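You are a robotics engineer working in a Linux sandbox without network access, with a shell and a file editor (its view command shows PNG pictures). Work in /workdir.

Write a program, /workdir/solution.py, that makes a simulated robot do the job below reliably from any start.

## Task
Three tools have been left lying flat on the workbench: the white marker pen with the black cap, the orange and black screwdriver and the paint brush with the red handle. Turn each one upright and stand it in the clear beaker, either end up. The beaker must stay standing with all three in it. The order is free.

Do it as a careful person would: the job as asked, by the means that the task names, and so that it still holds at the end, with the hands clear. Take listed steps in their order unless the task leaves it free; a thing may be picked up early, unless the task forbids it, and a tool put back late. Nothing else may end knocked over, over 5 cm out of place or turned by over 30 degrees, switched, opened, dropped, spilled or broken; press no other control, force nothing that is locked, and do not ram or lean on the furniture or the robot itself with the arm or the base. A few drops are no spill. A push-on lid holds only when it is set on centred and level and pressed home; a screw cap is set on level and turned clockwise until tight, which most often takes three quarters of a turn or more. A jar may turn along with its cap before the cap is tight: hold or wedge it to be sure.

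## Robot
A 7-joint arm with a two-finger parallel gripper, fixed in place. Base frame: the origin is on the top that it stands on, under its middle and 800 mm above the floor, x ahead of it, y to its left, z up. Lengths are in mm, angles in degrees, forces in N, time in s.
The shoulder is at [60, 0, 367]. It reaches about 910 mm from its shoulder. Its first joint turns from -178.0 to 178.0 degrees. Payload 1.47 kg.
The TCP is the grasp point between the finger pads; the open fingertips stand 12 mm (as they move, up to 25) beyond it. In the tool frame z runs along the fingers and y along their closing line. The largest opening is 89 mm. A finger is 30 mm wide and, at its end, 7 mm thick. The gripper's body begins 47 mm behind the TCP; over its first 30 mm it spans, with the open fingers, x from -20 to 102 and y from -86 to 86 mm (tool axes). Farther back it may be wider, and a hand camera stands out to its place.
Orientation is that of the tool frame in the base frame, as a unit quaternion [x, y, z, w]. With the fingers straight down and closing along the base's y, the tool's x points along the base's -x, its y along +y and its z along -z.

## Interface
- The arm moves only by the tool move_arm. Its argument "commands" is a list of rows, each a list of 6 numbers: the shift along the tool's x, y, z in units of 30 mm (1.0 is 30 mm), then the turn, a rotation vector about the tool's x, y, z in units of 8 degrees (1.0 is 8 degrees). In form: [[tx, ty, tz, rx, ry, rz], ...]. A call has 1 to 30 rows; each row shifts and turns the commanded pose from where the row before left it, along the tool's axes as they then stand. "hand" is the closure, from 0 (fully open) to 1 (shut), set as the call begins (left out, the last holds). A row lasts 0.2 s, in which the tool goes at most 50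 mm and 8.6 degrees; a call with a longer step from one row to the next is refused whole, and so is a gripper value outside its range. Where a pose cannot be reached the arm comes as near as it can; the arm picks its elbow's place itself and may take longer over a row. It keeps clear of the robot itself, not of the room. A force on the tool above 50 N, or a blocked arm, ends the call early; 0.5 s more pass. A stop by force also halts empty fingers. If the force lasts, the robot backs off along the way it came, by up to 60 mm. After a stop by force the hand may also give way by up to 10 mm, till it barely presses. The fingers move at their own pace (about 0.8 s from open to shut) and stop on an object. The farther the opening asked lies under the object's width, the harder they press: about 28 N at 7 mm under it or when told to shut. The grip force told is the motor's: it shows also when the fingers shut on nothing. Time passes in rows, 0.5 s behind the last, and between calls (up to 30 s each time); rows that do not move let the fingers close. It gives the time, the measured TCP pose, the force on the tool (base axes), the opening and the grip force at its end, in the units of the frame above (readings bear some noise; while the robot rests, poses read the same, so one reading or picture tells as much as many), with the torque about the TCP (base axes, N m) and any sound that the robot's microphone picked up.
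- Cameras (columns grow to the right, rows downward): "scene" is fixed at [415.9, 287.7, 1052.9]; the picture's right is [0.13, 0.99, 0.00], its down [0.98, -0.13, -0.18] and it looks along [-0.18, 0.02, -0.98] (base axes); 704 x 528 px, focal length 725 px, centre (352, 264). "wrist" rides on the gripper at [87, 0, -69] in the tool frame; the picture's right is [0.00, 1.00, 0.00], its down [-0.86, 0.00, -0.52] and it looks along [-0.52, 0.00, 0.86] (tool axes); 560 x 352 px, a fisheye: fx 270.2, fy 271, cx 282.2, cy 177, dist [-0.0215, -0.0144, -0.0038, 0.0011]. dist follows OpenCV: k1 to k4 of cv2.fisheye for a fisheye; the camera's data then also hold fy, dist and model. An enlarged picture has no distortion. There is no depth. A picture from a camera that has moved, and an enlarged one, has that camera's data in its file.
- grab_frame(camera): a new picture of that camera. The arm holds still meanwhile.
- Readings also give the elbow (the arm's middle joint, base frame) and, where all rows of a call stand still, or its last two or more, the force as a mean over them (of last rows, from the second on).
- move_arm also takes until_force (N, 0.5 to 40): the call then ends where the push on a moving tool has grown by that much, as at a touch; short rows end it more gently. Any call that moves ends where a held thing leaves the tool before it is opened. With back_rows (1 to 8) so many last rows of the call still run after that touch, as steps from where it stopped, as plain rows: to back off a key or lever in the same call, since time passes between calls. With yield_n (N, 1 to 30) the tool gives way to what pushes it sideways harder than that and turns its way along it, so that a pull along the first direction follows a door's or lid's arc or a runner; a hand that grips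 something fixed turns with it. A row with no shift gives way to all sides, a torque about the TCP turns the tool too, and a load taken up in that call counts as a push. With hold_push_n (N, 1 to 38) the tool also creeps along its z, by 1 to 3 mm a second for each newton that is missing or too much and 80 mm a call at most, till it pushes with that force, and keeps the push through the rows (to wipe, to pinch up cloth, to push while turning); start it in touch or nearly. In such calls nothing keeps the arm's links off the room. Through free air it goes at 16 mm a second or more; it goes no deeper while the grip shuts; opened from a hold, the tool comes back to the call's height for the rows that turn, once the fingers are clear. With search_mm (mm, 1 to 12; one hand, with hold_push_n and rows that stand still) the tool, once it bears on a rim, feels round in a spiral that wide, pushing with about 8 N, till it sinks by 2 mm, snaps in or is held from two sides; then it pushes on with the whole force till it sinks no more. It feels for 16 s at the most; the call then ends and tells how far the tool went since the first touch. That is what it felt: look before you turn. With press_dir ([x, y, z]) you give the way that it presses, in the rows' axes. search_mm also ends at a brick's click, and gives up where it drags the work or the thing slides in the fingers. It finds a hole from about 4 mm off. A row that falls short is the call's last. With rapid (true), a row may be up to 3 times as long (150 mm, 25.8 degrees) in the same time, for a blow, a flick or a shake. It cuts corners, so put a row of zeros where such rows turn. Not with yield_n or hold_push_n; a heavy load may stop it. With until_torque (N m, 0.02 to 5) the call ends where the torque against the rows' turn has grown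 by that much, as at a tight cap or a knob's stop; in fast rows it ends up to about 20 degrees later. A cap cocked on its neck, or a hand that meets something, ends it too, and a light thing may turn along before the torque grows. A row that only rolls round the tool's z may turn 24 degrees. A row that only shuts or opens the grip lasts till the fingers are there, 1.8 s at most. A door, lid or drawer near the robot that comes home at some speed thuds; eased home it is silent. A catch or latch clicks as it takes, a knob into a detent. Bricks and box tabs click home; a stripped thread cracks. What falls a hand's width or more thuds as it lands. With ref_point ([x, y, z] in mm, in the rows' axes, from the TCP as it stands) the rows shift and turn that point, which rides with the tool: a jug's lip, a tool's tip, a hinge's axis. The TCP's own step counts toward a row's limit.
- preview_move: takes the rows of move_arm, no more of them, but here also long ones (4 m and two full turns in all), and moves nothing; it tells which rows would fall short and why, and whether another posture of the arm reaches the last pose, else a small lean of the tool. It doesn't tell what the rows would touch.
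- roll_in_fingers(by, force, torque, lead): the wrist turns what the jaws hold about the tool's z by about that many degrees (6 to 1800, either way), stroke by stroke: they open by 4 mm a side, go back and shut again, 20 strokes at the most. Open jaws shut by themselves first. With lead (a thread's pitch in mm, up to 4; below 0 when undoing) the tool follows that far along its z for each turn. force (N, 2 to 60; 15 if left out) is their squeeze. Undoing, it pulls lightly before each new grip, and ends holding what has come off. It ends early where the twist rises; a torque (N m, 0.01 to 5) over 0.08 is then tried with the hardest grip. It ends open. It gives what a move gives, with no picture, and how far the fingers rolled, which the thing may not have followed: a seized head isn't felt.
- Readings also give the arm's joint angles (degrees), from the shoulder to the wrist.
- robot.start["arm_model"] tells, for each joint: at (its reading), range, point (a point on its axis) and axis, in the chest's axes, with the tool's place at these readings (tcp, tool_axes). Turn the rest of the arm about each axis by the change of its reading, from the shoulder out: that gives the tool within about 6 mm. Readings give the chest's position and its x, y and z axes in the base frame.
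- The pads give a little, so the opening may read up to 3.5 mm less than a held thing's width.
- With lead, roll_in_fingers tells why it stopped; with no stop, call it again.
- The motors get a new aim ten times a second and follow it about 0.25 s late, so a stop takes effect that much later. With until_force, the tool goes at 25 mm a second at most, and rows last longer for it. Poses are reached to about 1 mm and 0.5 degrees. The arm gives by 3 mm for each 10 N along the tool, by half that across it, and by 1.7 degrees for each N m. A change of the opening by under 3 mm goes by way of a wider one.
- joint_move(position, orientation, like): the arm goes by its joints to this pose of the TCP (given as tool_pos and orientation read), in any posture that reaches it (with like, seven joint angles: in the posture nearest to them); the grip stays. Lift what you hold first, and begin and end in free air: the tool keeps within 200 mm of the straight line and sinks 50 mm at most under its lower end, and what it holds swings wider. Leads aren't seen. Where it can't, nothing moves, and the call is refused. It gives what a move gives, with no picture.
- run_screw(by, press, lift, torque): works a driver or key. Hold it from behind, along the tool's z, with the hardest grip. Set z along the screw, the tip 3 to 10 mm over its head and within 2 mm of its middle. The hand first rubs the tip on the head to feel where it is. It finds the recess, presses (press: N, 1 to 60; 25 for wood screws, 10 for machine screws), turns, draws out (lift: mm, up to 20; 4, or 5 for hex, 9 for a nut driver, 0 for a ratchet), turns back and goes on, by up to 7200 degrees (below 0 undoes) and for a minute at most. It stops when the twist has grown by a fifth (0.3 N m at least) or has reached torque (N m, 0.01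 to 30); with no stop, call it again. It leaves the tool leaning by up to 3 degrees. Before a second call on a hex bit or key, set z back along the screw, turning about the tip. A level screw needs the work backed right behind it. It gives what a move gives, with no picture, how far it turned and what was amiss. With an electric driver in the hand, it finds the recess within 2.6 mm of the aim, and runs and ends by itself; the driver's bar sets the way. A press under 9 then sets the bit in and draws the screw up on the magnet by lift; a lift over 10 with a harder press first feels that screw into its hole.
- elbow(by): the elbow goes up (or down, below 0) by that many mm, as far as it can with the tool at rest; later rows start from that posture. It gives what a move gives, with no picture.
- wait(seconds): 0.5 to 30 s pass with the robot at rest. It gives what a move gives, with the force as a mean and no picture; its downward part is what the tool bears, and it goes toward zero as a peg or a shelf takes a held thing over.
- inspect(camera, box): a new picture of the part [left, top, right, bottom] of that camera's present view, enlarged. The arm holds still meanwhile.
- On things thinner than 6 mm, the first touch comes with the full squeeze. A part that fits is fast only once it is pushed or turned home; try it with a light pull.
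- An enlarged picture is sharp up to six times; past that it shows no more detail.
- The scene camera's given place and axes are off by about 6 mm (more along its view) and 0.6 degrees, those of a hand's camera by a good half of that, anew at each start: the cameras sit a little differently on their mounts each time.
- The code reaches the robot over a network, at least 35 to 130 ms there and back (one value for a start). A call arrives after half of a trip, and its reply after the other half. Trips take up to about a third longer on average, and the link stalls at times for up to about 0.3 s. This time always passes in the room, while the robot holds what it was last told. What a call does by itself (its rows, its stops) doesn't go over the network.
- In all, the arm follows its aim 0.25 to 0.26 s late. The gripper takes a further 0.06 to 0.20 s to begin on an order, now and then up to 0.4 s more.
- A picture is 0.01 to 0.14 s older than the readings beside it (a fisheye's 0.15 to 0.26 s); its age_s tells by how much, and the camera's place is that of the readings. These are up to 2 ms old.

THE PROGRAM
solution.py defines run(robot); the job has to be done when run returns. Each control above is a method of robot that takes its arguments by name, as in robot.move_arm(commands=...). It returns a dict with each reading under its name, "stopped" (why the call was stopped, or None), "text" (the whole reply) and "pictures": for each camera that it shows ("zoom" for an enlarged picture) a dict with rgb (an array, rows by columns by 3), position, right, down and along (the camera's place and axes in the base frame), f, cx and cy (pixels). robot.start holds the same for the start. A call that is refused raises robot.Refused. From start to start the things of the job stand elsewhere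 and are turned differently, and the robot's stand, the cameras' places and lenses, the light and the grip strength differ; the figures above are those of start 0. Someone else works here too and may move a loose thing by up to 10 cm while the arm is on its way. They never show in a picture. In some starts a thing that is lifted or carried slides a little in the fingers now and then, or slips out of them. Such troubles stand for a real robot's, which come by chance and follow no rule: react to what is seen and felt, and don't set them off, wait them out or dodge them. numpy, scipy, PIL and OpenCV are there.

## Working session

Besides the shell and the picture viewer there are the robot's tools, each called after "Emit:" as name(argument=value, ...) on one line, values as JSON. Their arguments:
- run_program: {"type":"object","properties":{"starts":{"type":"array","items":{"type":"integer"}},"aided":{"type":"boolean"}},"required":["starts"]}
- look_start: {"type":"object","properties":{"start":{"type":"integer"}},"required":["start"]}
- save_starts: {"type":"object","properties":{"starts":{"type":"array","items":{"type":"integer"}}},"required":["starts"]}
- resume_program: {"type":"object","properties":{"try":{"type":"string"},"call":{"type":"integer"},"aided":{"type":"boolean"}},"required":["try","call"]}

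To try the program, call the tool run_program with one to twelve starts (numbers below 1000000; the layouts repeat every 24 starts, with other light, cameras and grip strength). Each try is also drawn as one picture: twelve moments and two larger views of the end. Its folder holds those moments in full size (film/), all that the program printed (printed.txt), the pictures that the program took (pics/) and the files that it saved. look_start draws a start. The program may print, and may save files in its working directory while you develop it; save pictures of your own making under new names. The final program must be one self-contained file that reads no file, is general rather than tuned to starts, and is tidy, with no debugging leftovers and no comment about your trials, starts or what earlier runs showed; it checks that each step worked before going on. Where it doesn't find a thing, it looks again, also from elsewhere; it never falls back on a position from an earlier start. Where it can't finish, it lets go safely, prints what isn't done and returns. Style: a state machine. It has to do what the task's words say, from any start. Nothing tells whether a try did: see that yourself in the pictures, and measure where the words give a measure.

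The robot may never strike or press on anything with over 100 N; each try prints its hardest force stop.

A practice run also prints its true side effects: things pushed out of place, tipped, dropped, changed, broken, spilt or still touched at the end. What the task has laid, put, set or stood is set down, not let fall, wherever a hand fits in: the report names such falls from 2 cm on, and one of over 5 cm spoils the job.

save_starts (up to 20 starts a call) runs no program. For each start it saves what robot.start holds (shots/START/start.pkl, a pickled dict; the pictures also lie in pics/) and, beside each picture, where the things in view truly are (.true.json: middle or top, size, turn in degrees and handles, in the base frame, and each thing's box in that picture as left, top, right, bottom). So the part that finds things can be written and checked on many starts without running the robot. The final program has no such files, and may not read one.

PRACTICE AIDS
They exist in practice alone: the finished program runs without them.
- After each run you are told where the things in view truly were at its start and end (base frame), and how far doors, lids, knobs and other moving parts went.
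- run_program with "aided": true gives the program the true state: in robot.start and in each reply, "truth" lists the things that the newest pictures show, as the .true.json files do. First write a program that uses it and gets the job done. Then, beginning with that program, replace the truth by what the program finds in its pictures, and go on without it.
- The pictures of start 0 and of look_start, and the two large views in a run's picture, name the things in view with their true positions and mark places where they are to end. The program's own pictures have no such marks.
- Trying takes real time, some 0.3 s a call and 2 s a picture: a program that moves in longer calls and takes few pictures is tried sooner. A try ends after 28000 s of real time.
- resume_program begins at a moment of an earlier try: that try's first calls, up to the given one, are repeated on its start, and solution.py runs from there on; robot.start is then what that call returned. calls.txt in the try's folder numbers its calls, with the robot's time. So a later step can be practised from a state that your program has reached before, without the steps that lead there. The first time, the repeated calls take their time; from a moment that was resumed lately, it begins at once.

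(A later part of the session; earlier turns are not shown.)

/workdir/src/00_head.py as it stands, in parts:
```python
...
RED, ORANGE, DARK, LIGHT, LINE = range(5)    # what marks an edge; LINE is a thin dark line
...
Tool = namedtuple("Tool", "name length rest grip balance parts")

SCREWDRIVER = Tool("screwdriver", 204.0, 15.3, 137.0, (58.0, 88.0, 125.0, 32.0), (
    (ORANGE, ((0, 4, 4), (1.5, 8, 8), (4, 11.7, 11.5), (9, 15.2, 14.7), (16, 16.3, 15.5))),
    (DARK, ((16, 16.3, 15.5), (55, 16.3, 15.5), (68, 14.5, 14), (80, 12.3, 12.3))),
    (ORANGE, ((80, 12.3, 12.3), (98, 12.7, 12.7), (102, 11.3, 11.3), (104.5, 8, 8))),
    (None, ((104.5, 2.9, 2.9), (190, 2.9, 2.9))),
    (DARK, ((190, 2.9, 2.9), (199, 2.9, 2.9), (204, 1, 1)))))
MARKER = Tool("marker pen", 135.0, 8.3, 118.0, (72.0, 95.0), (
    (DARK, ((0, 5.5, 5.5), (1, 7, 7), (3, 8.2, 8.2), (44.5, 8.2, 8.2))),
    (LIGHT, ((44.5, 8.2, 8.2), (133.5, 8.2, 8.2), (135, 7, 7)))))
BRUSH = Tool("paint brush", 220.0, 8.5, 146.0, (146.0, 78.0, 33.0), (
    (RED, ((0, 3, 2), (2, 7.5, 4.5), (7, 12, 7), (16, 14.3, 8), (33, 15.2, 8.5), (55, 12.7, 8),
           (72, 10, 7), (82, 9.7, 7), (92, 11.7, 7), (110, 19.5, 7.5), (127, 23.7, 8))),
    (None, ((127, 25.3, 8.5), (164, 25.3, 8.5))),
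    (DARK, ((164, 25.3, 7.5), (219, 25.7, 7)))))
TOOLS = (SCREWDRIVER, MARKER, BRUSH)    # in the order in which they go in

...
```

```bash
cd /workdir; cat src/50_job.py
```

```text
# ---------------------------------------------------------------- the job

class Job:
    """The state machine. Each state is a method that returns the next state, or None at the end."""
    MOST_PICKS = 7       # for each tool
    MOST_STEPS = 250

    def __init__(self, robot):
        self.robot, self.arm, self.eyes = robot, Arm(robot), Eyes(robot)
        first = View(robot.start["pictures"]["scene"])
        self.work_area = first.aim()
        self.plain_side = plain_side(first, self.arm.kinematics.shoulder)
        self.bench = self.beaker = None
        self.lying, self.stood = {}, {}    # poses: on the bench, and about the beaker's centre
        self.given_up = {}
        self.picks, self.misses = Counter(), Counter()
        self.tool = self.grasp = self.place = self.held = self.insertion = self.picked_from = None

    def run(self):
        state = self.survey
        for _ in range(self.MOST_STEPS):
            try:
                state = state()
            except Dropped as trouble:
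                print(f"The {self.tool.name} has left the fingers: {trouble}")
                state = self.after_drop
            except (Blocked, self.robot.Refused) as trouble:
                print(f"The arm is held up: {trouble}")
                state = self.after_block
            if state is None:
                return
        self.finish()

    # -------- what is where

    def surroundings(self, without=None, beaker=True):
        things = [tool_balls(tool, pose) for tool, pose in self.lying.items() if tool is not without]
        things += [tool_balls(tool, shifted(pose, self.beaker)) for tool, pose in self.stood.items()]
        return Surroundings(self.arm.kinematics, self.bench, self.beaker if beaker else None, things)

    def wanted(self):
        return [tool for tool in TOOLS if tool not in self.stood and tool not in self.given_up]

    def spot_beaker(self, view, reach):
        """The beaker's centre in this view: where it was last, or else within reach of there; or None."""
        if self.beaker is not None:
            centre, quality = fit_rim(view, self.beaker, (8, 4, 2))
            if quality > 0.22:
                return centre
        found = find_beaker(view, view.aim() if self.beaker is None else self.beaker, reach)
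        return found[0][0] if found and found[0][1] > 0.5 else None

    def spot_lying(self, view, tool, reach):
        """A lying tool's pose in this view: where it was last, or else within reach of there; or None."""
        last = self.lying.get(tool)
        if last is not None:
            pose, quality = fit_tool([view], tool, last, (15, 15, 0, 0, 0, 10), tool.length / 2, (10, 5, 2))
            if quality > SURE:
                return pose
        found = find_lying(view, tool, view.aim() if last is None else along(last, tool.length / 2), reach)
        return found[0][0] if found and found[0][1] > SURE else None

    def feel_held(self, view):
        """Brings the held tool's pose in the hand up to date. Tells whether it is there."""
        hand, grip = self.arm.pose, (-self.held.R.T @ self.held.p)[0]
        pose, quality = fit_tool([view], self.tool, compose(hand, self.held), (8, 0.7, 2, 0, 6, 1), grip, (12, 6, 3, 2),
                                 grip - 12)
        if quality > LIKELY:
            self.held = compose(inverse(hand), pose)
        return quality > LIKELY

    def look(self):
        self.arm.rest()
        return self.eyes.close()

    def park(self, turn):
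        """Folds the arm away beside the bench, out of the scene camera's way."""
        kinematics, around = self.arm.kinematics, self.surroundings()
        middle = bearing(self.work_area - kinematics.shoulder)
        q = np.array([[middle + self.plain_side * by, -22, 0, 132, 0, 70, 0] for by in np.linspace(turn, 0, 12)])
        q = q[np.argmax(around.clearance(q, FULL_OPENING) > 25)]
        hand = kinematics.forward(q[None])[0]
        goal = Pose(hand.p[0], hand.R[0])
        if self.bench is None and self.arm.pose.p[2] > 300:
            self.arm.swing(goal, q)
        else:
            self.arm.travel(goal, around)

    # -------- states: finding things

    def survey(self):
        """Looks over the bench with the scene camera."""
        self.park(25 if self.misses["survey"] % 2 else 45)
        view = self.eyes.scene()
        beaker = self.spot_beaker(view, 500 if self.beaker is None else 140)
        if beaker is not None and (self.beaker is None or np.linalg.norm(beaker - self.beaker) > 8):
            self.beaker = beaker
        missing = []
        for tool in self.wanted():
            pose = self.spot_lying(view, tool, 140 if tool in self.lying else 500)
            if pose is None:
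                missing.append(tool)
                self.lying.pop(tool, None)
            else:
                self.lying[tool] = pose
        known = [tool_balls(tool, pose) for tool, pose in self.lying.items()]
        known += [tool_balls(tool, shifted(pose, self.beaker)) for tool, pose in self.stood.items()]
        self.bench = BenchMap(view, known + ([] if self.beaker is None else [beaker_balls(self.beaker)]))
        if missing or self.beaker is None:
            self.misses["survey"] += 1
            return self.survey if self.misses["survey"] % 2 else self.search
        self.misses["survey"] = 0
        return self.calibrate if self.eyes.wrist_correction is None else self.choose

    def search(self):
        """Looks for what is missing with the wrist camera, from several places over the bench."""
        shoulder = self.arm.kinematics.shoulder
        middle = bearing(self.work_area - shoulder)
        for reach, turn in ((480, 0), (330, 0), (640, 0), (560, -22), (400, -35), (560, 22)):
            missing = [tool for tool in self.wanted() if tool not in self.lying]
            if not missing and self.beaker is not None:
                break
            goal = camera_at(shoulder + reach * heading(middle + turn) + 420 * UP, middle + turn + 180)
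            if self.arm.kinematics.solve([goal])[1][0] < 0:
                continue
            self.arm.travel(goal, self.surroundings(), FULL_OPENING)
            view = self.look()
            if self.beaker is None:
                self.beaker = self.spot_beaker(view, 300)
            for tool in missing:
                pose = self.spot_lying(view, tool, 300)
                if pose is not None:
                    self.lying[tool] = pose
        if self.beaker is None:
            self.given_up.update({tool: "the beaker was not found" for tool in self.wanted()})
            return self.finish
        self.given_up.update({tool: "it was not found" for tool in self.wanted() if tool not in self.lying})
        return self.calibrate if self.eyes.wrist_correction is None else self.choose

    def calibrate(self):
        """Looks at the beaker's rim from several headings, which shows how both cameras sit."""
        middle = bearing(self.beaker - self.arm.kinematics.shoulder)
        views, centres, seen_at = [], [], self.beaker
        for turn, lean in ((90, CAMERA_LEAN), (180, -10), (270, CAMERA_LEAN)):
            back = np.tan(np.radians(CAMERA_LEAN - lean)) * 170 * heading(middle + turn)
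            goal = camera_at(self.beaker + (RIM_HEIGHT + 180) * UP - back, middle + turn, lean)
            if self.arm.kinematics.solve([goal])[1][0] < 0:
                continue
            self.arm.travel(goal, self.surroundings(), FULL_OPENING)
            view = self.look()
            centre = self.spot_beaker(view, 140)
            if centre is not None:
                views.append(view)
                centres.append(centre)
                self.beaker = centre
        centre = self.eyes.calibrate(views, centres) if len(views) > 1 else None
        if centre is None:
            self.misses["calibrate"] += 1
            if self.misses["calibrate"] < 4:
                self.beaker = self.beaker if views else None
                return self.survey
            self.eyes.wrist_correction = Pose(np.zeros(3), np.eye(3))
            return self.survey
        self.beaker = centre
        if np.linalg.norm(centre - seen_at) < 35:
            self.eyes.scene_shift += centre - seen_at
        return self.survey

    # -------- states: picking up

    def choose(self):
        """Takes the next tool in hand, in thought: stand it up from where it lies, or first lay it elsewhere."""
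        for tool in self.wanted():
            if self.picks[tool] >= self.MOST_PICKS:
                self.given_up[tool] = "it would not be picked up and put in"
                continue
            around, pose = self.surroundings(without=tool), self.lying[tool]
            grasp, place = plan_raising(tool, pose, around), None
            if grasp is None:
                grasp, place = plan_relaying(tool, pose, around) or (plan_raising(tool, pose, around, 0), None)
            if grasp is not None:
                self.tool, self.grasp, self.place = tool, grasp, place
                return self.approach
        self.given_up.update({tool: "the hand cannot get at it" for tool in self.wanted()})
        return self.review

    def approach(self):
        """Looks at the tool from just above, and comes down round it."""
        tool, expected = self.tool, self.lying[self.tool]
        self.picks[tool] += 0.25
        above = descent(grasp_pose(tool, expected, self.grasp))[0]
        self.arm.travel(above, self.surroundings(), open_width(tool, self.grasp.at))
        pose = self.spot_lying(self.look(), tool, 130)
        if pose is None:
            return self.survey
        self.lying[tool] = pose
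        if displacement(tool, expected, pose) > 9:
            return self.choose
        hand = grasp_pose(tool, pose, self.grasp)
        self.arm.follow(descent(hand)[1:2])
        touched = self.arm.follow([shifted(hand, 2 * UP)], 5, touch=6)
        seen = None if touched else self.spot_lying(self.look(), tool, 110)
        if seen is None or displacement(tool, pose, seen) > 6:
            self.arm.follow([shifted(self.arm.pose, LOOK_HEIGHT * UP)])
            return self.survey
        self.lying[tool] = seen
        return self.grip

    def grip(self):
        """Closes the fingers, lifts the tool and makes sure of it."""
        tool, grasp, pose = self.tool, self.grasp, self.lying[self.tool]
        self.picks[tool] += 0.75
        hand, self.picked_from = grasp_pose(tool, pose, grasp), pose
        self.arm.settle(hand)
        self.arm.set_fingers(0)
        if not -4 < self.arm.opening - grip_width(tool, grasp.at) < 5:
            return self.let_go
        self.arm.least_width = 0.6 * self.arm.opening
        self.held = compose(inverse(hand), Pose(pose.p, rotation(pose.R[:, 0] * grasp.roll) @ pose.R))
        self.arm.follow([shifted(hand, 12 * UP)], 6)
        self.arm.follow([shifted(hand, 80 * UP)], 18)
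        del self.lying[tool]
        if self.place is not None:
            return self.lay_down
        return self.carry if self.feel_held(self.look()) else self.put_back

    def lay_down(self):
        """Lays the held tool in its new place."""
        hand = grasp_pose(self.tool, self.place, self.grasp)
        load = tool_balls(self.tool, self.held)
        self.arm.travel(shifted(hand, 80 * UP), self.surroundings(), load=load, step=30, turn=6)
        self.arm.follow([shifted(hand, 45 * UP)], 15)
        self.arm.follow([shifted(hand, 8 * UP)], 5, touch=7) or self.arm.follow([shifted(hand, -UP)], 2, touch=4)
        self.lying[self.tool] = self.place
        return self.let_go

    def put_back(self):
        """Lays the held tool down where it came from, for a new try."""
        self.place = self.picked_from
        return self.lay_down

    def let_go(self):
        """Opens the fingers on the bench and goes up."""
        self.arm.set_fingers(open_width(self.tool, self.grasp.at))
        self.held = None
        self.arm.follow([shifted(self.arm.pose, 25 * UP)], 8)
        self.arm.follow([shifted(self.arm.pose, 95 * UP)])
        return self.survey

    # -------- states: standing a tool in the beaker

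    def carry(self):
        """Turns the tool upright beside the beaker and looks at both."""
        tool, around = self.tool, self.surroundings()
        plan = plan_insertion(tool, self.held, self.beaker, self.stood, around, np.arange(0, 360, 15.0))
        if plan is None:
            return self.put_back
        spots = [75 * heading(plan.side) + by * heading(plan.side + 90) for by in (-62, 62)]
        goals = [hand_for(np.tile(spot[:2], 2), plan.side, self.beaker, self.held, 108) for spot in spots]
        margin, gap = around.rate([[goal] for goal in goals], self.arm.opening)
        room = self.bench.look_up(self.bench.room, self.beaker + np.array(spots))
        goal = goals[np.argmax(np.minimum(margin, 12) + np.minimum(gap, 20) + np.minimum(room, 40) / 3)]
        self.arm.travel(goal, around, load=tool_balls(tool, self.held), step=30, turn=6)
        view = self.look()
        if not self.feel_held(view):
            return self.put_back
        beaker = self.spot_beaker(view, 130)
        if beaker is None:
            return self.put_back
        moved, self.beaker = np.linalg.norm(beaker - self.beaker), beaker
        if moved > 15:
            return self.carry
        for other, expected in self.stood.items():
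            pose, quality = find_standing([view], other, beaker, expected)
            if quality > SURE:
                self.stood[other] = pose
        sides = plan.side + np.arange(-30, 31, 7.5)
        self.insertion = plan_insertion(tool, self.held, beaker, self.stood, self.surroundings(), sides) or plan
        return self.insert

    def insert(self):
        """Lowers the tool along its line, by feel, until it is just above the beaker's floor."""
        side, line, _ = self.insertion

        def hand(height):
            return hand_for(line, side, self.beaker, self.held, height)

        self.arm.follow([shifted(hand(112), 45 * heading(side)), hand(112)], 12, 4)
        if not self.feel_held(self.look()):
            return self.put_back
        self.arm.settle(hand(102))
        for height, step in ((72, 2.0), (6, 3.5)):
            if self.arm.follow([hand(height)], step, touch=2.5) and self.arm.follow([hand(height)], 1.5, touch=2.5):
                break
        self.feel_held(self.look())
        height = compose(self.arm.pose, self.held).p[2] - FLOOR_HEIGHT
        if height < 14:
            return self.release
        print(f"The {self.tool.name} meets something {height:.0f} mm above the beaker's floor.")
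        self.arm.follow([hand(112)], 6)
        self.arm.follow([shifted(hand(112), 70 * heading(side))], 15)
        self.misses[self.tool] += 1
        return self.carry if self.misses[self.tool] % 3 else self.put_back

    def release(self):
        """Leans the tool where it is to stay, sets it on the floor, opens the fingers and draws back."""
        tool, (side, _, way) = self.tool, self.insertion
        self.arm.follow([hand_for(line, side, self.beaker, self.held, 5) for line in way], 3, 1.5)
        rest = hand_for(way[-1], side, self.beaker, self.held)
        self.arm.follow([shifted(rest, -5 * UP)], 1.0, touch=2)
        self.stood[tool] = shifted(compose(self.arm.pose, self.held), -self.beaker)
        self.arm.set_fingers(grip_width(tool, tool.grip) + (22 if tool is BRUSH else 10))
        self.held = None
        self.arm.follow([shifted(self.arm.pose, 35 * heading(side) + 6 * UP)], 6)
        self.arm.follow([shifted(self.arm.pose, 55 * heading(side) + 15 * UP)], 20)
        return self.check

    def check(self):
        """Looks into the beaker from two sides, for where its contents have come to rest."""
        views, centres = [], []
        for turn in (-40, 40, 0, -80, 80):
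            goal = watching(self.beaker, self.insertion.side + turn)
            (margin,), (gap,) = self.surroundings().rate([[goal]], FULL_OPENING)
            if len(views) < 2 and margin > 2 and gap > 10:
                self.arm.travel(goal, self.surroundings(), FULL_OPENING)
                view = self.look()
                centre = self.spot_beaker(view, 130)
                if centre is not None:
                    views.append(view)
                    centres.append(centre)
        if views:
            self.beaker = np.mean(centres, 0)
            for tool, expected in list(self.stood.items()):
                pose, quality = find_standing(views, tool, self.beaker, expected)
                if quality > LIKELY:
                    self.stood[tool] = pose
        return self.survey if self.wanted() else self.review

    # -------- states: trouble, and the end

    def after_drop(self):
        self.held = None
        self.lying.pop(self.tool, None)
        self.arm.set_fingers(self.arm.opening + 25)
        return self.survey

    def after_block(self):
        self.misses["block"] += 1
        if self.misses["block"] > 8:
            return self.finish
        self.arm.follow([shifted(self.arm.pose, 60 * UP)], 15)
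        return self.survey if self.held is None else self.put_back

    def review(self):
        return self.finish

    def finish(self):
        self.park(45)
        for tool in TOOLS:
            if tool not in self.stood:
                print(f"Not done: the {tool.name} is not in the beaker; {self.given_up.get(tool, 'it took too long')}.")


def run(robot):
    Job(robot).run()
```

```bash
cd /workdir; cat dev/mk.sh dev/common.py dev/debug.py dev/t_prof.py dev/t_bundle.py dev/t_rim.py dev/t_find.py
```

```text
cd /workdir; cat src/*.py dev/debug.py > solution.py; python -c "import solution"
import sys,glob,pickle,json,time,os
for f in sorted(glob.glob('/workdir/src/*.py')): exec(compile(open(f).read(),f,'exec'))
np.set_printoptions(linewidth=200,suppress=True,precision=2)
TN={'screwdriver':'cross screwdriver','marker pen':'marker pen','paint brush':'grease brush'}
def true_lying(tool,T):
    t=[a for a in T if a['name']==TN[tool.name]]
    if not t: return None
    t=t[0]; c=np.array(t['centre'],float)
    if tool is MARKER: return lying(tool,c+7.7*heading(t['yaw']+90.),t['yaw']-90.)
    return lying(tool,c,float(t['yaw']))
def draw_tool(im,view,tool,pose,col=(0,255,0)):
    P,N,C=outline(tool,pose,view.camera.p)
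    for q in view.project(pose.p+P@pose.R.T):
        if np.abs(q).max()<3000: cv2.circle(im,(int(round(q[0]*8)),int(round(q[1]*8))),8,col,-1,cv2.LINE_AA,3)
def draw_pts(im,view,P,col=(0,255,0)):
    for q in view.project(P):
        if np.abs(q).max()<3000: cv2.circle(im,(int(round(q[0]*8)),int(round(q[1]*8))),8,col,-1,cv2.LINE_AA,3)
def bgr(view): return np.ascontiguousarray(view.picture['rgb'][:,:,::-1])
def load_pic(f):
    d=json.load(open(f[:-4]+'.json')); d['rgb']=cv2.imread(f)[:,:,::-1]
    return d
def sheet(ims,n,out,sc=1):
    ims=[cv2.resize(i,None,fx=sc,fy=sc,interpolation=cv2.INTER_AREA) for i in ims]
    H=max(i.shape[0] for i in ims);W=max(i.shape[1] for i in ims)
    o=np.zeros((H*((len(ims)+n-1)//n),W*n,3),np.uint8)
    for k,i in enumerate(ims): o[k//n*H:k//n*H+i.shape[0],k%n*W:k%n*W+i.shape[1]]=i
    cv2.imwrite(out,o)
TOOL={t.name:t for t in TOOLS}
def load_log(run,kind=None):
    out=[]; idx={}
    for j in sorted(glob.glob(f'{run}/pics/*.json')):
        c=json.load(open(j))
        if 'position' in c: idx.setdefault((tuple(c['position']),c.get('age_s'),c['f']),j[:-5]+'.png')
    for e in pickle.load(open(f'{run}/log.pkl','rb')):
        if kind and e['kind']!=kind: continue
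        vs=[]
        for d in e['views']:
            c=d['picture']; f=idx.get((tuple(float(x) for x in c['position']),c.get('age_s'),c['f']))
            if f is None: f=[x for k,x in idx.items() if np.allclose(k[0],c['position'],atol=.06) and k[1]==c.get('age_s')][0]
            p=dict(d['picture']); p['rgb']=cv2.imread(f)[:,:,::-1]; v=View(p); v.camera=Pose(*d['camera']); v.file=f; vs.append(v)
        e['views']=vs; e['run']=run; out.append(e)
    return out
def true_of(view,name): return next((a for a in view.picture.get('truth') or [] if a['name']==name),None)
def label(im,t): cv2.putText(im,t,(3,14),cv2.FONT_HERSHEY_SIMPLEX,.45,(0,255,255),1,cv2.LINE_AA); return im


# ================= development wrapper =================
import pickle as _pk, time as _time
np.set_printoptions(linewidth=200,suppress=True,precision=1)
_TN={'screwdriver':'cross screwdriver','marker pen':'marker pen','paint brush':'grease brush'}
_LOG=[]; _S={'truth':None,'n':0,'job':None}
class _Spy:
    def __init__(s,robot): s._r=robot; s.start=robot.start; s.Refused=robot.Refused
    def __getattr__(s,name):
        f=getattr(s._r,name)
        def call(**kw):
            r=f(**kw); _S['n']+=1
            if r.get('truth') is not None: _S['truth']=r['truth']
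            if r.get('stopped'): print('      [stop]',name,r['stopped'][:110],'F',r.get('force'))
            if 'hear' in r.get('text','') or 'sound' in r.get('text',''): print('      [sound]',[l for l in r['text'].split('\n') if 'sound' in l or 'hear' in l])
            for p in r.get('pictures',{}).values(): p['truth']=r.get('truth'); p['n']=_S['n']
            return r
        return call
def _true(view,name):
    return next((a for a in view.picture.get('truth') or [] if a['name']==name),None)
def _terr(view,tool,pose):
    t=_true(view,_TN[tool.name])
    if t is None: return ''
    c=along(pose,75.5 if tool is MARKER else tool.length/2); tilt=np.degrees(np.arcsin(np.clip(pose.R[2,0],-1,1)))
    return 'err %s tilt %.1f (true %s)'%(c-np.array(t['centre']),tilt,t['tilt']-90 if tool is MARKER else t['tilt'])
def _slim(v): return dict(picture={k:x for k,x in v.picture.items() if k!='rgb'},camera=tuple(v.camera))
def _wrap_state(name):
    f=getattr(Job,name)
    def g(self):
        t0=_time.time(); print('%5.0f #%d == %s'%(self.arm.reading['t'],_S['n'],name), self.tool.name if self.tool else '', (self.grasp,'RELAY' if self.place is not None else '') if name=='approach' else (self.insertion.side,self.insertion.line,self.insertion.way[-1]) if name=='insert' else '')
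        r=f(self)
        if name in('insert','release') and _S['truth']:
            b=next((a for a in _S['truth'] if a['name']=='lab beaker'),None)
            if b: print('      beaker now',np.array(b['centre'])[:2]-self.beaker[:2],'tilt',b['tilt'])
        return r
    setattr(Job,name,g)
for _n in 'survey search calibrate choose approach grip lay_down put_back let_go carry insert release check after_drop after_block review finish'.split():
    if hasattr(Job,_n): _wrap_state(_n)
_ft=fit_tool; _Q=[]
def fit_tool(*a,**k):
    r=_ft(*a,**k); _Q.append(r[1]); return r
_fr=fit_rim
def fit_rim(*a,**k):
    r=_fr(*a,**k); _Q.append(r[1]); return r
def _qs():
    s='q %.2f/%d'%(max(_Q) if _Q else -1,len(_Q)); _Q.clear(); return s
_sb=Job.spot_beaker
def _spot_beaker(self,view,reach):
    _Q.clear(); prior=self.beaker; r=_sb(self,view,reach); t=_true(view,'lab beaker')
    print('      beaker',r if r is None else r[:2],_qs(),'' if t is None or r is None else 'err %s'%(r[:2]-t['centre'][:2]))
    _LOG.append(dict(kind='beaker',views=[_slim(view)],prior=prior,result=r)); return r
Job.spot_beaker=_spot_beaker
_sl=Job.spot_lying
def _spot_lying(self,view,tool,reach):
    _Q.clear(); prior=self.lying.get(tool); r=_sl(self,view,tool,reach)
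    print('      lying',tool.name,None if r is None else (r.p[:2],round(float(bearing(r.R[:,0])))),_qs(),'' if r is None else _terr(view,tool,r))
    _LOG.append(dict(kind='lying',tool=tool.name,views=[_slim(view)],prior=prior and tuple(prior),result=r and tuple(r))); return r
Job.spot_lying=_spot_lying
_fh=Job.feel_held
def _feel_held(self,view):
    _Q.clear(); prior=self.held; r=_fh(self,view); d=compose(inverse(prior),self.held)
    print('      held',r,_qs(),'foot moved',d.p,'turn',Rotation.from_matrix(d.R).as_rotvec(degrees=True),'w',self.arm.opening,_terr(view,self.tool,compose(self.arm.pose,self.held)))
    _LOG.append(dict(kind='held',tool=self.tool.name,views=[_slim(view)],prior=tuple(prior),result=tuple(self.held),hand=tuple(self.arm.pose))); return r
Job.feel_held=_feel_held
_fs=find_standing
def find_standing(views,tool,beaker,expected):
    _Q.clear(); pose,q=_fs(views,tool,beaker,expected)
    print('      standing',tool.name,'q %.2f'%q,_qs(),'foot',pose.p,'mouth',at_mouth(pose),'was',expected.p[:2],at_mouth(expected),_terr(views[-1],tool,shifted(pose,beaker)))
    _LOG.append(dict(kind='standing',tool=tool.name,views=[_slim(v) for v in views],beaker=beaker,prior=tuple(expected),result=tuple(pose))); return pose,q
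_ec=Eyes.calibrate
def _calibrate(self,views,centres):
    r=_ec(self,views,centres); t=_true(views[-1],'lab beaker')
    print('      calibrated',r,None if r is None else (self.wrist_correction.p,np.round(Rotation.from_matrix(self.wrist_correction.R).as_rotvec(degrees=True),2).tolist()),'' if t is None or r is None else 'err %s'%(r[:2]-t['centre'][:2]))
    _LOG.append(dict(kind='calibrate',views=[_slim(v) for v in views],centres=centres,result=r)); return r
Eyes.calibrate=_calibrate
def run(robot):
    try: Job(_Spy(robot)).run()
    finally: _pk.dump(_LOG,open('log.pkl','wb'))
exec(open('/workdir/dev/common.py').read())
C=pickle.load(open('dev/corr.pkl','rb')); tool=TOOLS[int(sys.argv[1])]
ims=[];rows=[]
for run,c in C.items():
    L=[e for e in load_log(run,'lying') if e['tool']==tool.name and 'zoom' in e['views'][0].file and e['result']]
    for a,b in zip(L,L[1:]):
        if b['views'][0].picture['n']-a['views'][0].picture['n']>5: continue
        vs=[a['views'][0],b['views'][0]]
        for v in vs: v.camera=compose(v.nominal,Pose(c[:3],rotation(c[3:])))
        p=Pose(*a['result']); p=Pose(np.r_[p.p[:2],tool.rest],p.R)
        pose,q=fit_tool(vs[:1],tool,p,(15,15,0,0,0,10),tool.length/2,(6,3,2,2))
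        for k,v in enumerate(vs):
            if k: pose,q=fit_tool(vs[1:],tool,pose,(0,3,0,0,0,2),tool.length/2,(4,2,2),110)
            P,N,Cc=outline(tool,pose,v.camera.p); W=pose.p+P@pose.R.T; f=search_edges(v,W,N@pose.R.T,Cc,3); m=misfit(v,W,f); ok=v.sees(W)&(f[2]>.6)
            rows+= [(k,*pp,nn[0],cc,mm) for pp,nn,cc,mm in zip(P[ok],N[ok],Cc[ok],m[ok])]
            S,Y=np.meshgrid(np.arange(-12,tool.length+8,1/3.),np.arange(-30,30,1/3.))
            im=v.sample(v.project(pose.p+S[...,None]*pose.R[:,0]+Y[...,None]*pose.R[:,1]),v.rgb)[:,:,::-1].astype(np.uint8).copy()
            e=pose.R.T@(v.camera.p-pose.p); Q=e+(P-e)*(e[2]/(e[2]-P[:,2]))[:,None]
            for x,y,_ in Q: cv2.circle(im,(int((x+12)*24),int((y+30)*24)),6,(0,255,0),-1,cv2.LINE_AA,3)
            ims.append(label(im,v.file[5:15]+v.file[-13:-9]+' q%.2f'%q))
R=np.array(rows)
for k in (0,1):
    r=R[R[:,0]==k]; side=abs(r[:,4])<.9
    print('view',k,'sides (model - real):',[(int(s),round(float(np.median(r[side&(abs(r[:,1]-s)<3),6])),2)) for s in np.arange(6,tool.length,6) if (side&(abs(r[:,1]-s)<3)).sum()>3])
    for col in range(4):
        for sg in (-1,1):
            z=r[(r[:,4]*sg>.99)&(r[:,5]==col)]
            for lo,hi in ((-1,11),(11,60),(60,92),(92,150),(150,200),(200,230)):
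                y=z[(z[:,1]>=lo)&(z[:,1]<hi)]
                if len(y): print('   end colour',col,'dir',sg,'s',y[:,1].mean().round(1),'mid %.2f'%np.median(y[abs(y[:,2])<=np.median(abs(y[:,2])),6]),'outer %.2f'%np.median(y[abs(y[:,2])>=np.median(abs(y[:,2])),6]),'sd %.2f'%y[:,6].std(),len(y))
sheet(ims[:10],2,'dev/t.png')
exec(open('/workdir/dev/common.py').read())
runs=sys.argv[1:]
G=[]  # (run index, group index, view, blockers)
B=[];TB=[]
for r,run in enumerate(runs):
    last=None
    for e in load_log(run,'beaker'):
        v=e['views'][0]; t=true_of(v,'lab beaker')
        if t is None or 'zoom' not in v.file: continue
        key=(tuple(t['centre']),t['yaw'])
        if key!=last: B.append(np.array(t['centre'][:2],float)); TB.append((r,t['centre'][:2],t['yaw'])); last=key
        G.append((r,len(B)-1,v,t['yaw']))
n=len(runs); x=np.r_[RIM_RADIUS,RIM_HEIGHT,RING_RADIUS,RING_HEIGHT,np.zeros(6*n),np.ravel(B)]
def cam(x,r,v): c=x[4+6*r:10+6*r]; return compose(v.nominal,Pose(c[:3],rotation(c[3:])))
for it,reach in enumerate((7,4,3,2,2,2,2)):
    RIM_RADIUS,RIM_HEIGHT,RING_RADIUS,RING_HEIGHT=x[:4]; E=[]
    for r,g,v,yaw in G:
        v.camera=cam(x,r,v); c=np.r_[x[4+6*n+2*g:][:2],0]; P,f=beaker_edges(v,c,reach); E.append((P[:,2]>50,unit(P*[1,1,0]),f))
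    def res(x,raw=False):
        o=[]
        for (r,g,v,yaw),(rim,d,f) in zip(G,E):
            P=np.r_[x[4+6*n+2*g:][:2],0]+np.where(rim[:,None],x[0]*d+x[1]*UP,x[2]*d+x[3]*UP)
            m=misfit(v,P,f,cam(x,r,v)); o.append(m if raw else f[2]**2*soften(m,reach/4))
        return o if raw else np.r_[np.concatenate(o),(x[4:4+6*n].reshape(n,6)/[3,3,5,.25,.25,.25]).ravel()]
    x=least_squares(res,x,max_nfev=15).x
    print(x[:4])
print(x[4:4+6*n].reshape(n,6))
for g,(r,c,yaw) in enumerate(TB): print(r,yaw,x[4+6*n+2*g:][:2]-c-2*heading(float(yaw))[:2])
pickle.dump({run:x[4+6*r:10+6*r] for r,run in enumerate(runs)},open('dev/corr.pkl','wb'))
M=res(x,True)
A=np.concatenate([(bearing(d[rim])-yaw)%360 for (r,g,v,yaw),(rim,d,f) in zip(G,E) if v.camera.R[2,2]<-.95]); R=np.concatenate([m[rim] for (r,g,v,yaw),(rim,d,f),m in zip(G,E,M) if v.camera.R[2,2]<-.95])
print([round(float(np.median(R[(A>=a)&(A<a+15)])),1) for a in range(0,360,15)])
for (r,g,v,yaw),(rim,d,f),m in zip(G,E,M):
    s=f[2]>.7; print(v.file[5:15],v.file[-13:-9],'%.2f'%v.camera.R[2,2],'rim %.2f %.2f n%d'%(np.median(m[rim&s]),np.median(abs(m[rim&s])),(rim&s).sum()),'ring %.2f %.2f n%d'%(np.median(m[~rim&s]),np.median(abs(m[~rim&s])),(~rim&s).sum()))
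exec(open('/workdir/dev/common.py').read())
ims=[]
for run in sys.argv[1:]:
  for e in load_log(run,'beaker'):
    v=e['views'][0]; t=true_of(v,'lab beaker')
    if t is None or 'zoom' not in v.file: continue
    b=np.array(t['centre'],float)*[1,1,0]
    c=v.project(b+55*UP); r=75*v.picture['f']/np.linalg.norm(v.camera.p-b-55*UP)
    k=130/r; M=np.array([[k,0,130-k*c[0]],[0,k,130-k*c[1]]])
    im=cv2.warpAffine(bgr(v),M,(260,260),flags=cv2.INTER_CUBIC)
    ims.append(label(np.ascontiguousarray(im[::-1,::-1]),v.file[5:15]+v.file[-13:-9]))
sheet(ims,6,'dev/t.png')
exec(open('/workdir/dev/common.py').read())
cam=sys.argv[1]; ims=[]
for i in sys.argv[2:]:
    s=pickle.load(open(f'shots/{i}/start.pkl','rb')); T=json.load(open(f'shots/{i}/pics/000_scene.true.json'))['things']
    t0=time.time(); v=View(s['pictures'][cam]); im=bgr(v)
    b=np.array([a for a in T if a['name']=='lab beaker'][0]['centre'],float)*[1,1,0]
    F=find_beaker(v,v.aim(),500)
    line='%3s beaker %s q %.2f/%.2f'%(i,np.round(F[0][0]-b)[:2],F[0][1],max([f[1] for f in F if np.linalg.norm(f[0]-F[0][0])>10]+[0]))
    draw_pts(im,v,rim_points(F[0][0])[::3])
    for tool in (SCREWDRIVER,MARKER,BRUSH):
        F=find_lying(v,tool,v.aim(),450); tr=true_lying(tool,T)
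        if not F: line+=' | none'; continue
        line+=' | %s %s %4.0f q %.2f/%.2f'%(tool.name[:6],np.round(F[0][0].p-tr.p)[:2],angle_between(F[0][0].R,tr.R),F[0][1],max([f[1] for f in F if np.linalg.norm(f[0].p-F[0][0].p)>20]+[0]))
        draw_tool(im,v,tool,F[0][0])
    print(line,'%.1fs'%(time.time()-t0)); ims.append(im)
sheet(ims[:12],4,'dev/t.png',.75)
```

```bash
cd /workdir; python dev/t_prof.py 1; cp dev/t.png dev/t1.png; python dev/t_prof.py 2; cp dev/t.png dev/t2.png; python dev/t_prof.py 0
```

```text
view 0 sides (model - real): [(6, -0.03), (12, -1.0), (18, -0.99), (24, -1.0), (30, -1.02), (36, -0.64), (42, -0.41), (48, 0.55), (54, 0.76), (60, 0.67), (66, 0.62), (72, 0.56), (78, 0.5), (84, 0.49), (90, 0.53), (96, 0.49), (102, 0.47), (108, 0.53), (114, 0.53), (120, 0.52), (126, 0.61), (132, 1.13)]
   end colour 2 dir -1 s 0.1 mid 0.15 outer 0.05 sd 0.21 35
   end colour 2 dir 1 s 44.5 mid -0.14 outer -0.16 sd 0.13 35
   end colour 3 dir -1 s 44.5 mid 0.13 outer 0.07 sd 0.13 35
   end colour 3 dir 1 s 135.0 mid 0.48 outer 0.69 sd 0.35 35
view 1 sides (model - real): [(6, -0.02), (12, -0.95), (18, -1.03), (24, -1.01), (30, -0.99), (36, -0.58), (42, -0.56), (48, 0.33), (54, 0.47), (60, 0.58), (66, 0.48), (72, 0.44), (78, 0.41), (84, 0.38), (90, 0.43), (96, 0.5), (102, 0.65), (108, 0.74), (114, 0.74), (120, 0.29), (126, 0.08), (132, 0.23)]
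   end colour 2 dir -1 s 1.0 mid -0.43 outer -0.27 sd 0.27 35
   end colour 2 dir 1 s 44.5 mid 0.17 outer 0.03 sd 0.45 35
   end colour 3 dir -1 s 44.5 mid -0.10 outer -0.12 sd 0.41 35
   end colour 3 dir 1 s 135.0 mid 0.75 outer 0.63 sd 1.08 35
view 0 sides (model - real): [(6, -0.46), (12, -0.55), (18, -0.15), (24, -0.42), (30, -0.4), (36, -0.25), (42, -0.44), (48, -0.38), (54, -0.1), (60, -0.03), (66, -0.05), (72, -0.29), (78, -0.21), (84, -0.35), (90, -0.6), (96, -0.85), (102, -0.95), (108, -0.78), (114, -0.8), (120, -0.81), (126, -0.69), (168, -0.29), (174, -0.47), (180, -0.61), (186, -0.68), (192, -0.83), (198, -0.92), (204, -1.07), (210, -1.07), (216, -0.76)]
   end colour 0 dir -1 s 1.1 mid -1.84 outer -1.43 sd 0.64 28
   end colour 0 dir 1 s 127.0 mid -0.70 outer -0.69 sd 0.61 27
   end colour 2 dir -1 s 164.0 mid 0.20 outer 0.53 sd 1.26 23
   end colour 2 dir 1 s 219.0 mid -0.58 outer -0.51 sd 0.45 28
view 1 sides (model - real): [(6, -0.66), (12, -0.55), (18, -0.06), (24, -0.29), (30, -0.23), (36, -0.15), (42, -0.33), (48, -0.2), (54, 0.09), (60, 0.14), (66, 0.08), (72, -0.17), (78, -0.09), (84, -0.24), (90, -0.57), (96, -0.89), (102, -1.01), (108, -0.79), (114, -0.82), (120, -0.78), (126, -0.9), (168, -1.35), (174, -1.22), (180, -1.27), (186, -1.18), (192, -1.48), (198, -1.49)]
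   end colour 0 dir -1 s 2.0 mid -1.17 outer -1.27 sd 0.67 28
   end colour 0 dir 1 s 127.0 mid -0.30 outer -0.26 sd 0.62 26
   end colour 2 dir -1 s 164.0 mid 0.22 outer 0.46 sd 0.53 8
view 0 sides (model - real): [(12, -0.53), (18, 0.13), (24, 0.1), (30, -0.09), (36, 0.18), (42, 0.0), (48, 0.22), (54, 0.18), (60, -0.23), (66, -0.41), (72, -0.44), (78, -0.36), (84, 0.15), (90, 0.08), (96, -0.32), (102, -0.23), (192, 0.08), (198, 0.15)]
   end colour 1 dir -1 s 2.2 mid 0.35 outer -0.21 sd 0.36 42
   end colour 1 dir -1 s 80.0 mid 0.01 outer -0.20 sd 0.48 42
   end colour 1 dir 1 s 16.0 mid -3.04 outer -3.24 sd 2.42 34
   end colour 1 dir 1 s 104.5 mid 0.49 outer 0.30 sd 0.42 42
   end colour 2 dir -1 s 16.0 mid -1.92 outer 3.23 sd 2.68 34
   end colour 2 dir -1 s 190.0 mid -1.26 outer -1.26 sd 0.51 17
   end colour 2 dir 1 s 80.0 mid -0.49 outer -0.09 sd 0.33 42
   end colour 2 dir 1 s 201.7 mid 0.17 outer -1.05 sd 1.04 18
view 1 sides (model - real): [(12, -1.25), (18, -0.14), (24, 0.05), (30, -0.09), (36, 0.15), (42, 0.03), (48, 0.14), (54, 0.35), (60, -0.05), (66, -0.17), (72, -0.21), (78, -0.18), (84, 0.38), (90, 0.27), (96, -0.17), (102, -0.22), (192, 0.14)]
   end colour 1 dir -1 s 4.3 mid -1.80 outer -2.39 sd 0.59 35
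   end colour 1 dir -1 s 80.0 mid 0.69 outer 0.31 sd 0.71 35
   end colour 1 dir 1 s 16.0 mid -2.49 outer -2.21 sd 1.67 33
   end colour 1 dir 1 s 104.5 mid 1.32 outer 0.76 sd 0.49 35
   end colour 2 dir -1 s 16.0 mid 2.02 outer 2.18 sd 2.28 31
   end colour 2 dir -1 s 190.0 mid -3.05 outer -3.13 sd 0.12 7
   end colour 2 dir 1 s 80.0 mid -0.80 outer -0.28 sd 0.73 35
```

View /workdir/dev/t1.png

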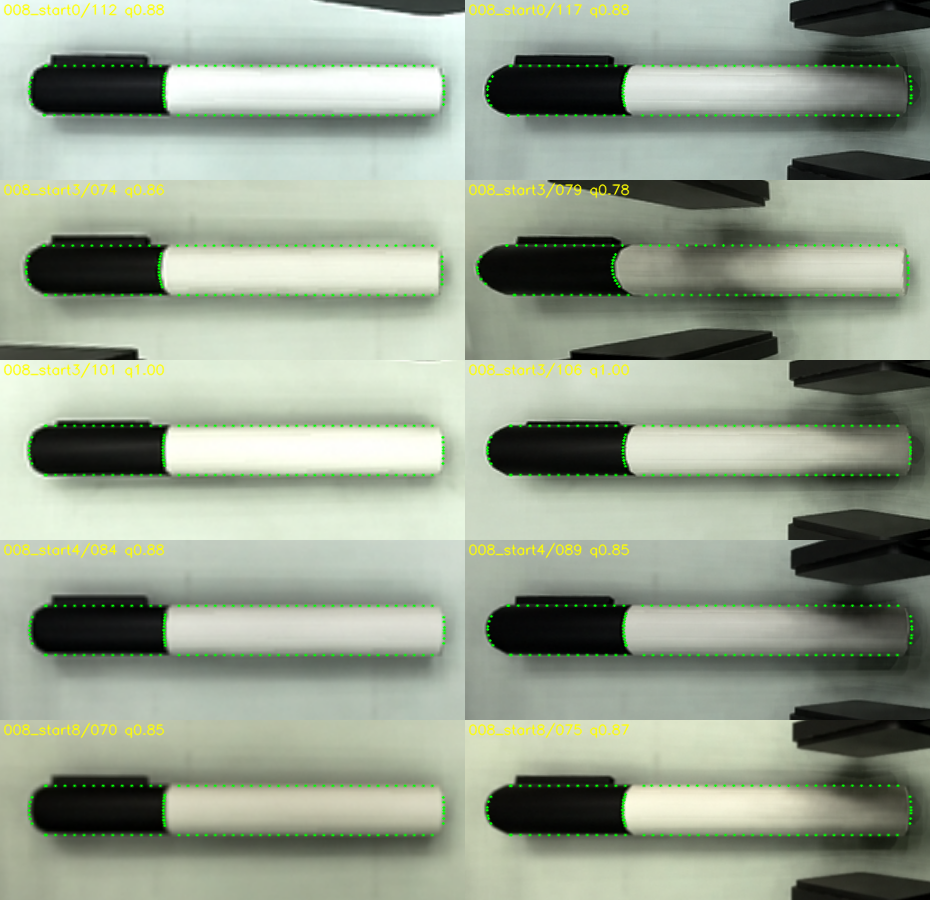

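View /workdir/dev/t2.png

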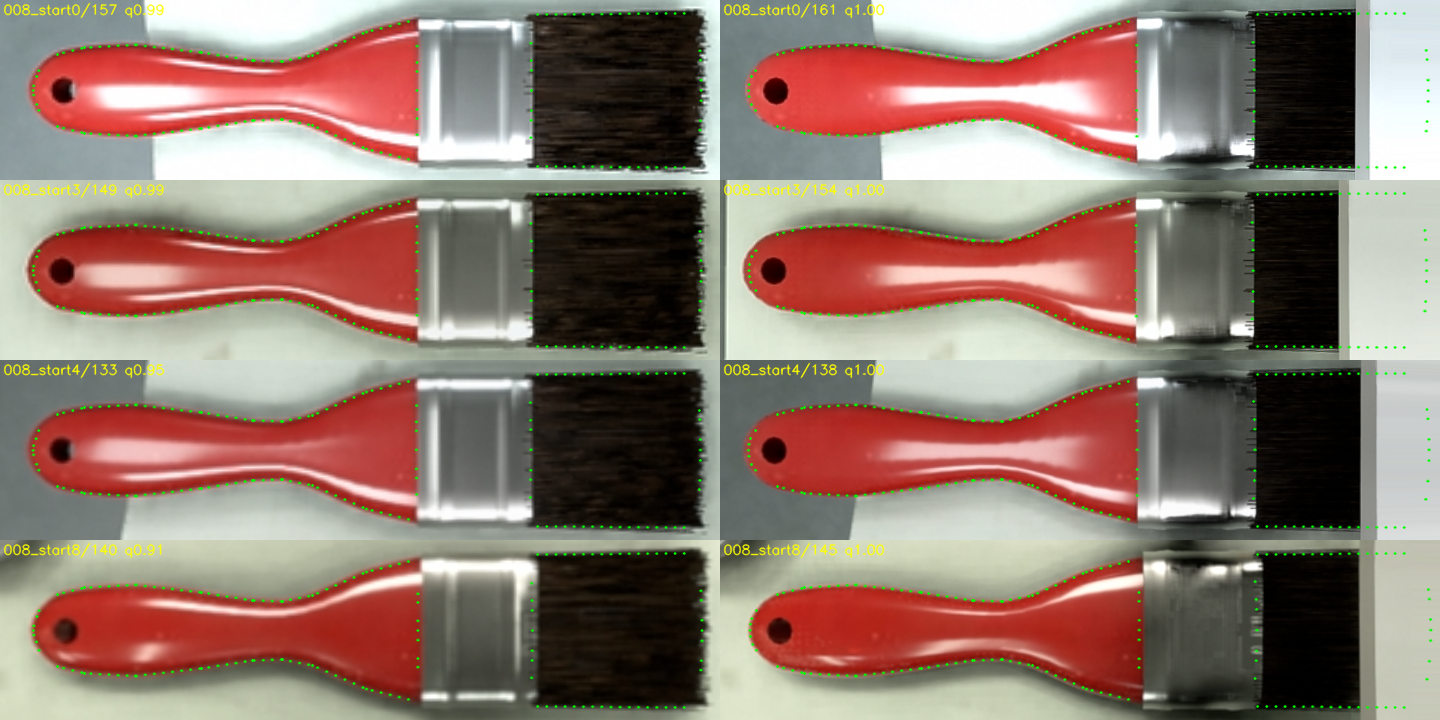

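```bash
cd /workdir; python - <<'E'
import re
p='src/00_head.py'; s=open(p).read()
a=s.index('SCREWDRIVER = Tool('); b=s.index('TOOLS = (')
s=s[:a]+'''SCREWDRIVER = Tool("screwdriver", 204.0, 15.3, 137.0, (58.0, 88.0, 125.0, 32.0), (
    (ORANGE, ((0, 7, 7), (1.5, 10.5, 10.3), (4, 13.3, 13), (9, 15.7, 15), (14, 16.3, 15.5), (20.5, 16.3, 15.5))),
    (DARK, ((20.5, 16.3, 15.5), (55, 16.2, 15.5), (68, 14.8, 14.3), (80, 12.4, 12.4))),
    (ORANGE, ((80, 12.4, 12.4), (88, 12.3, 12.3), (98, 13, 13), (102, 11.3, 11.3), (104, 8, 8))),
    (None, ((104, 2.9, 2.9), (188.7, 2.9, 2.9))),
    (DARK, ((188.7, 2.9, 2.9), (199, 2.9, 2.9), (204, 1, 1)))))
MARKER = Tool("marker pen", 134.5, 8.3, 118.0, (72.0, 95.0), (
    (DARK, ((0, 5.5, 5.5), (1, 7.2, 7.2), (3, 8.3, 8.3), (44.6, 8.4, 8.4))),
    (LIGHT, ((44.6, 8, 8), (133, 7.8, 7.8), (134.5, 7, 7)))))
BRUSH = Tool("paint brush", 221.0, 8.5, 147.0, (147.0, 79.0, 34.0), (
    (RED, ((0, 3, 2), (2, 7, 4.3), (7, 11.8, 6.8), (16, 14.4, 8), (33, 15.5, 8.5), (56, 12.8, 8),
           (73, 10.2, 7), (83, 10, 7), (93, 12.3, 7), (111, 20.3, 7.5), (128.8, 24.5, 8))),
    (None, ((128.8, 25.3, 8.5), (165.5, 25.3, 8.5))),
    (DARK, ((165.5, 25.7, 7.5), (221, 26.7, 7)))))
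'''+s[b:]
open(p,'w').write(s)
E
python dev/t_prof.py 1;  python dev/t_prof.py 2; python dev/t_prof.py 0
```

```text
view 0 sides (model - real): [(6, 0.11), (12, -0.95), (18, -0.93), (24, -0.87), (30, -0.9), (36, -0.46), (42, -0.27), (48, 0.37), (54, 0.51), (60, 0.47), (66, 0.37), (72, 0.35), (78, 0.31), (84, 0.25), (90, 0.27), (96, 0.28), (102, 0.23), (108, 0.19), (114, 0.22), (120, 0.23), (126, 0.24), (132, 0.68)]
   end colour 2 dir -1 s 0.3 mid 0.18 outer 0.10 sd 0.15 35
   end colour 2 dir 1 s 44.6 mid -0.06 outer -0.09 sd 0.16 35
   end colour 3 dir -1 s 44.6 mid -0.04 outer -0.11 sd 0.15 35
   end colour 3 dir 1 s 134.5 mid 0.03 outer 0.22 sd 0.31 35
view 1 sides (model - real): [(6, 0.08), (12, -0.95), (18, -1.0), (24, -0.95), (30, -0.87), (36, -0.43), (42, -0.32), (48, 0.16), (54, 0.33), (60, 0.37), (66, 0.29), (72, 0.19), (78, 0.17), (84, 0.15), (90, 0.14), (96, 0.18), (102, 0.32), (108, 0.34), (114, 0.53), (120, 0.05), (126, -0.13), (132, -0.12)]
   end colour 2 dir -1 s 1.0 mid -0.30 outer -0.13 sd 0.28 35
   end colour 2 dir 1 s 44.6 mid 0.17 outer 0.07 sd 0.48 35
   end colour 3 dir -1 s 44.6 mid -0.35 outer -0.35 sd 0.39 35
   end colour 3 dir 1 s 134.5 mid 0.32 outer 0.14 sd 0.94 35
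view 0 sides (model - real): [(12, -0.28), (18, 0.13), (24, -0.15), (30, -0.11), (36, -0.04), (42, -0.32), (48, -0.31), (54, -0.05), (60, 0.04), (66, 0.06), (72, -0.12), (78, 0.04), (84, -0.0), (90, 0.04), (96, -0.16), (102, -0.18), (108, -0.03), (114, 0.03), (120, -0.05), (126, -0.03), (168, 0.17), (174, 0.1), (180, 0.03), (186, 0.01), (192, -0.06), (198, -0.14), (204, -0.24), (210, -0.22), (216, -0.03)]
   end colour 0 dir -1 s 1.1 mid -0.39 outer -0.39 sd 0.25 28
   end colour 0 dir 1 s 128.8 mid -0.35 outer -0.37 sd 0.18 25
   end colour 2 dir -1 s 165.5 mid 0.17 outer 0.43 sd 0.80 22
   end colour 2 dir 1 s 221.0 mid 0.29 outer 0.34 sd 0.54 28
view 1 sides (model - real): [(12, -0.36), (18, 0.19), (24, -0.03), (30, 0.07), (36, 0.08), (42, -0.2), (48, -0.16), (54, 0.1), (60, 0.21), (66, 0.17), (72, 0.0), (78, 0.14), (84, 0.12), (90, 0.06), (96, -0.12), (102, -0.22), (108, 0.04), (114, 0.02), (120, -0.03), (126, -0.17), (168, -0.9), (174, -0.79), (180, -0.79), (186, -0.66), (192, -0.58), (198, -0.71)]
   end colour 0 dir -1 s 2.3 mid -0.01 outer -0.21 sd 0.34 28
   end colour 0 dir 1 s 128.8 mid -0.02 outer 0.03 sd 0.25 26
   end colour 2 dir -1 s 165.5 mid 0.20 outer 0.25 sd 0.28 8
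view 0 sides (model - real): [(6, -0.91), (12, 0.04), (24, 0.11), (30, -0.11), (36, 0.01), (42, -0.01), (48, 0.18), (54, 0.11), (60, -0.12), (66, -0.13), (72, -0.16), (78, -0.19), (84, 0.1), (90, 0.02), (96, -0.06), (102, -0.25), (192, 0.09), (198, 0.13)]
   end colour 1 dir -1 s 1.5 mid 1.59 outer 1.32 sd 0.42 42
   end colour 1 dir -1 s 80.0 mid -0.08 outer -0.36 sd 0.52 42
   end colour 1 dir 1 s 20.5 mid 0.67 outer 0.77 sd 0.53 35
   end colour 1 dir 1 s 104.0 mid 0.10 outer -0.03 sd 0.28 42
   end colour 2 dir -1 s 20.5 mid -0.66 outer -1.04 sd 0.65 32
   end colour 2 dir -1 s 188.7 mid 0.03 outer -0.11 sd 0.37 17
   end colour 2 dir 1 s 80.0 mid -0.31 outer -0.12 sd 0.40 42
   end colour 2 dir 1 s 202.0 mid 1.06 outer -0.60 sd 0.86 18
view 1 sides (model - real): [(6, -1.85), (12, -0.66), (24, -0.02), (30, -0.11), (36, 0.1), (42, -0.02), (48, 0.09), (54, 0.27), (60, 0.09), (66, 0.06), (72, 0.05), (78, -0.01), (84, 0.29), (90, 0.22), (96, 0.14), (102, -0.16), (192, -0.07)]
   end colour 1 dir -1 s 3.6 mid -0.39 outer -0.97 sd 0.83 35
   end colour 1 dir -1 s 80.0 mid 0.59 outer 0.26 sd 0.76 35
   end colour 1 dir 1 s 20.5 mid 1.89 outer 2.24 sd 0.78 30
   end colour 1 dir 1 s 104.0 mid 0.87 outer 0.57 sd 0.49 35
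   end colour 2 dir -1 s 20.5 mid -1.84 outer -2.21 sd 0.77 26
   end colour 2 dir -1 s 188.7 mid -2.38 outer -2.67 sd 0.23 9
   end colour 2 dir 1 s 80.0 mid -0.67 outer -0.27 sd 0.79 35
```

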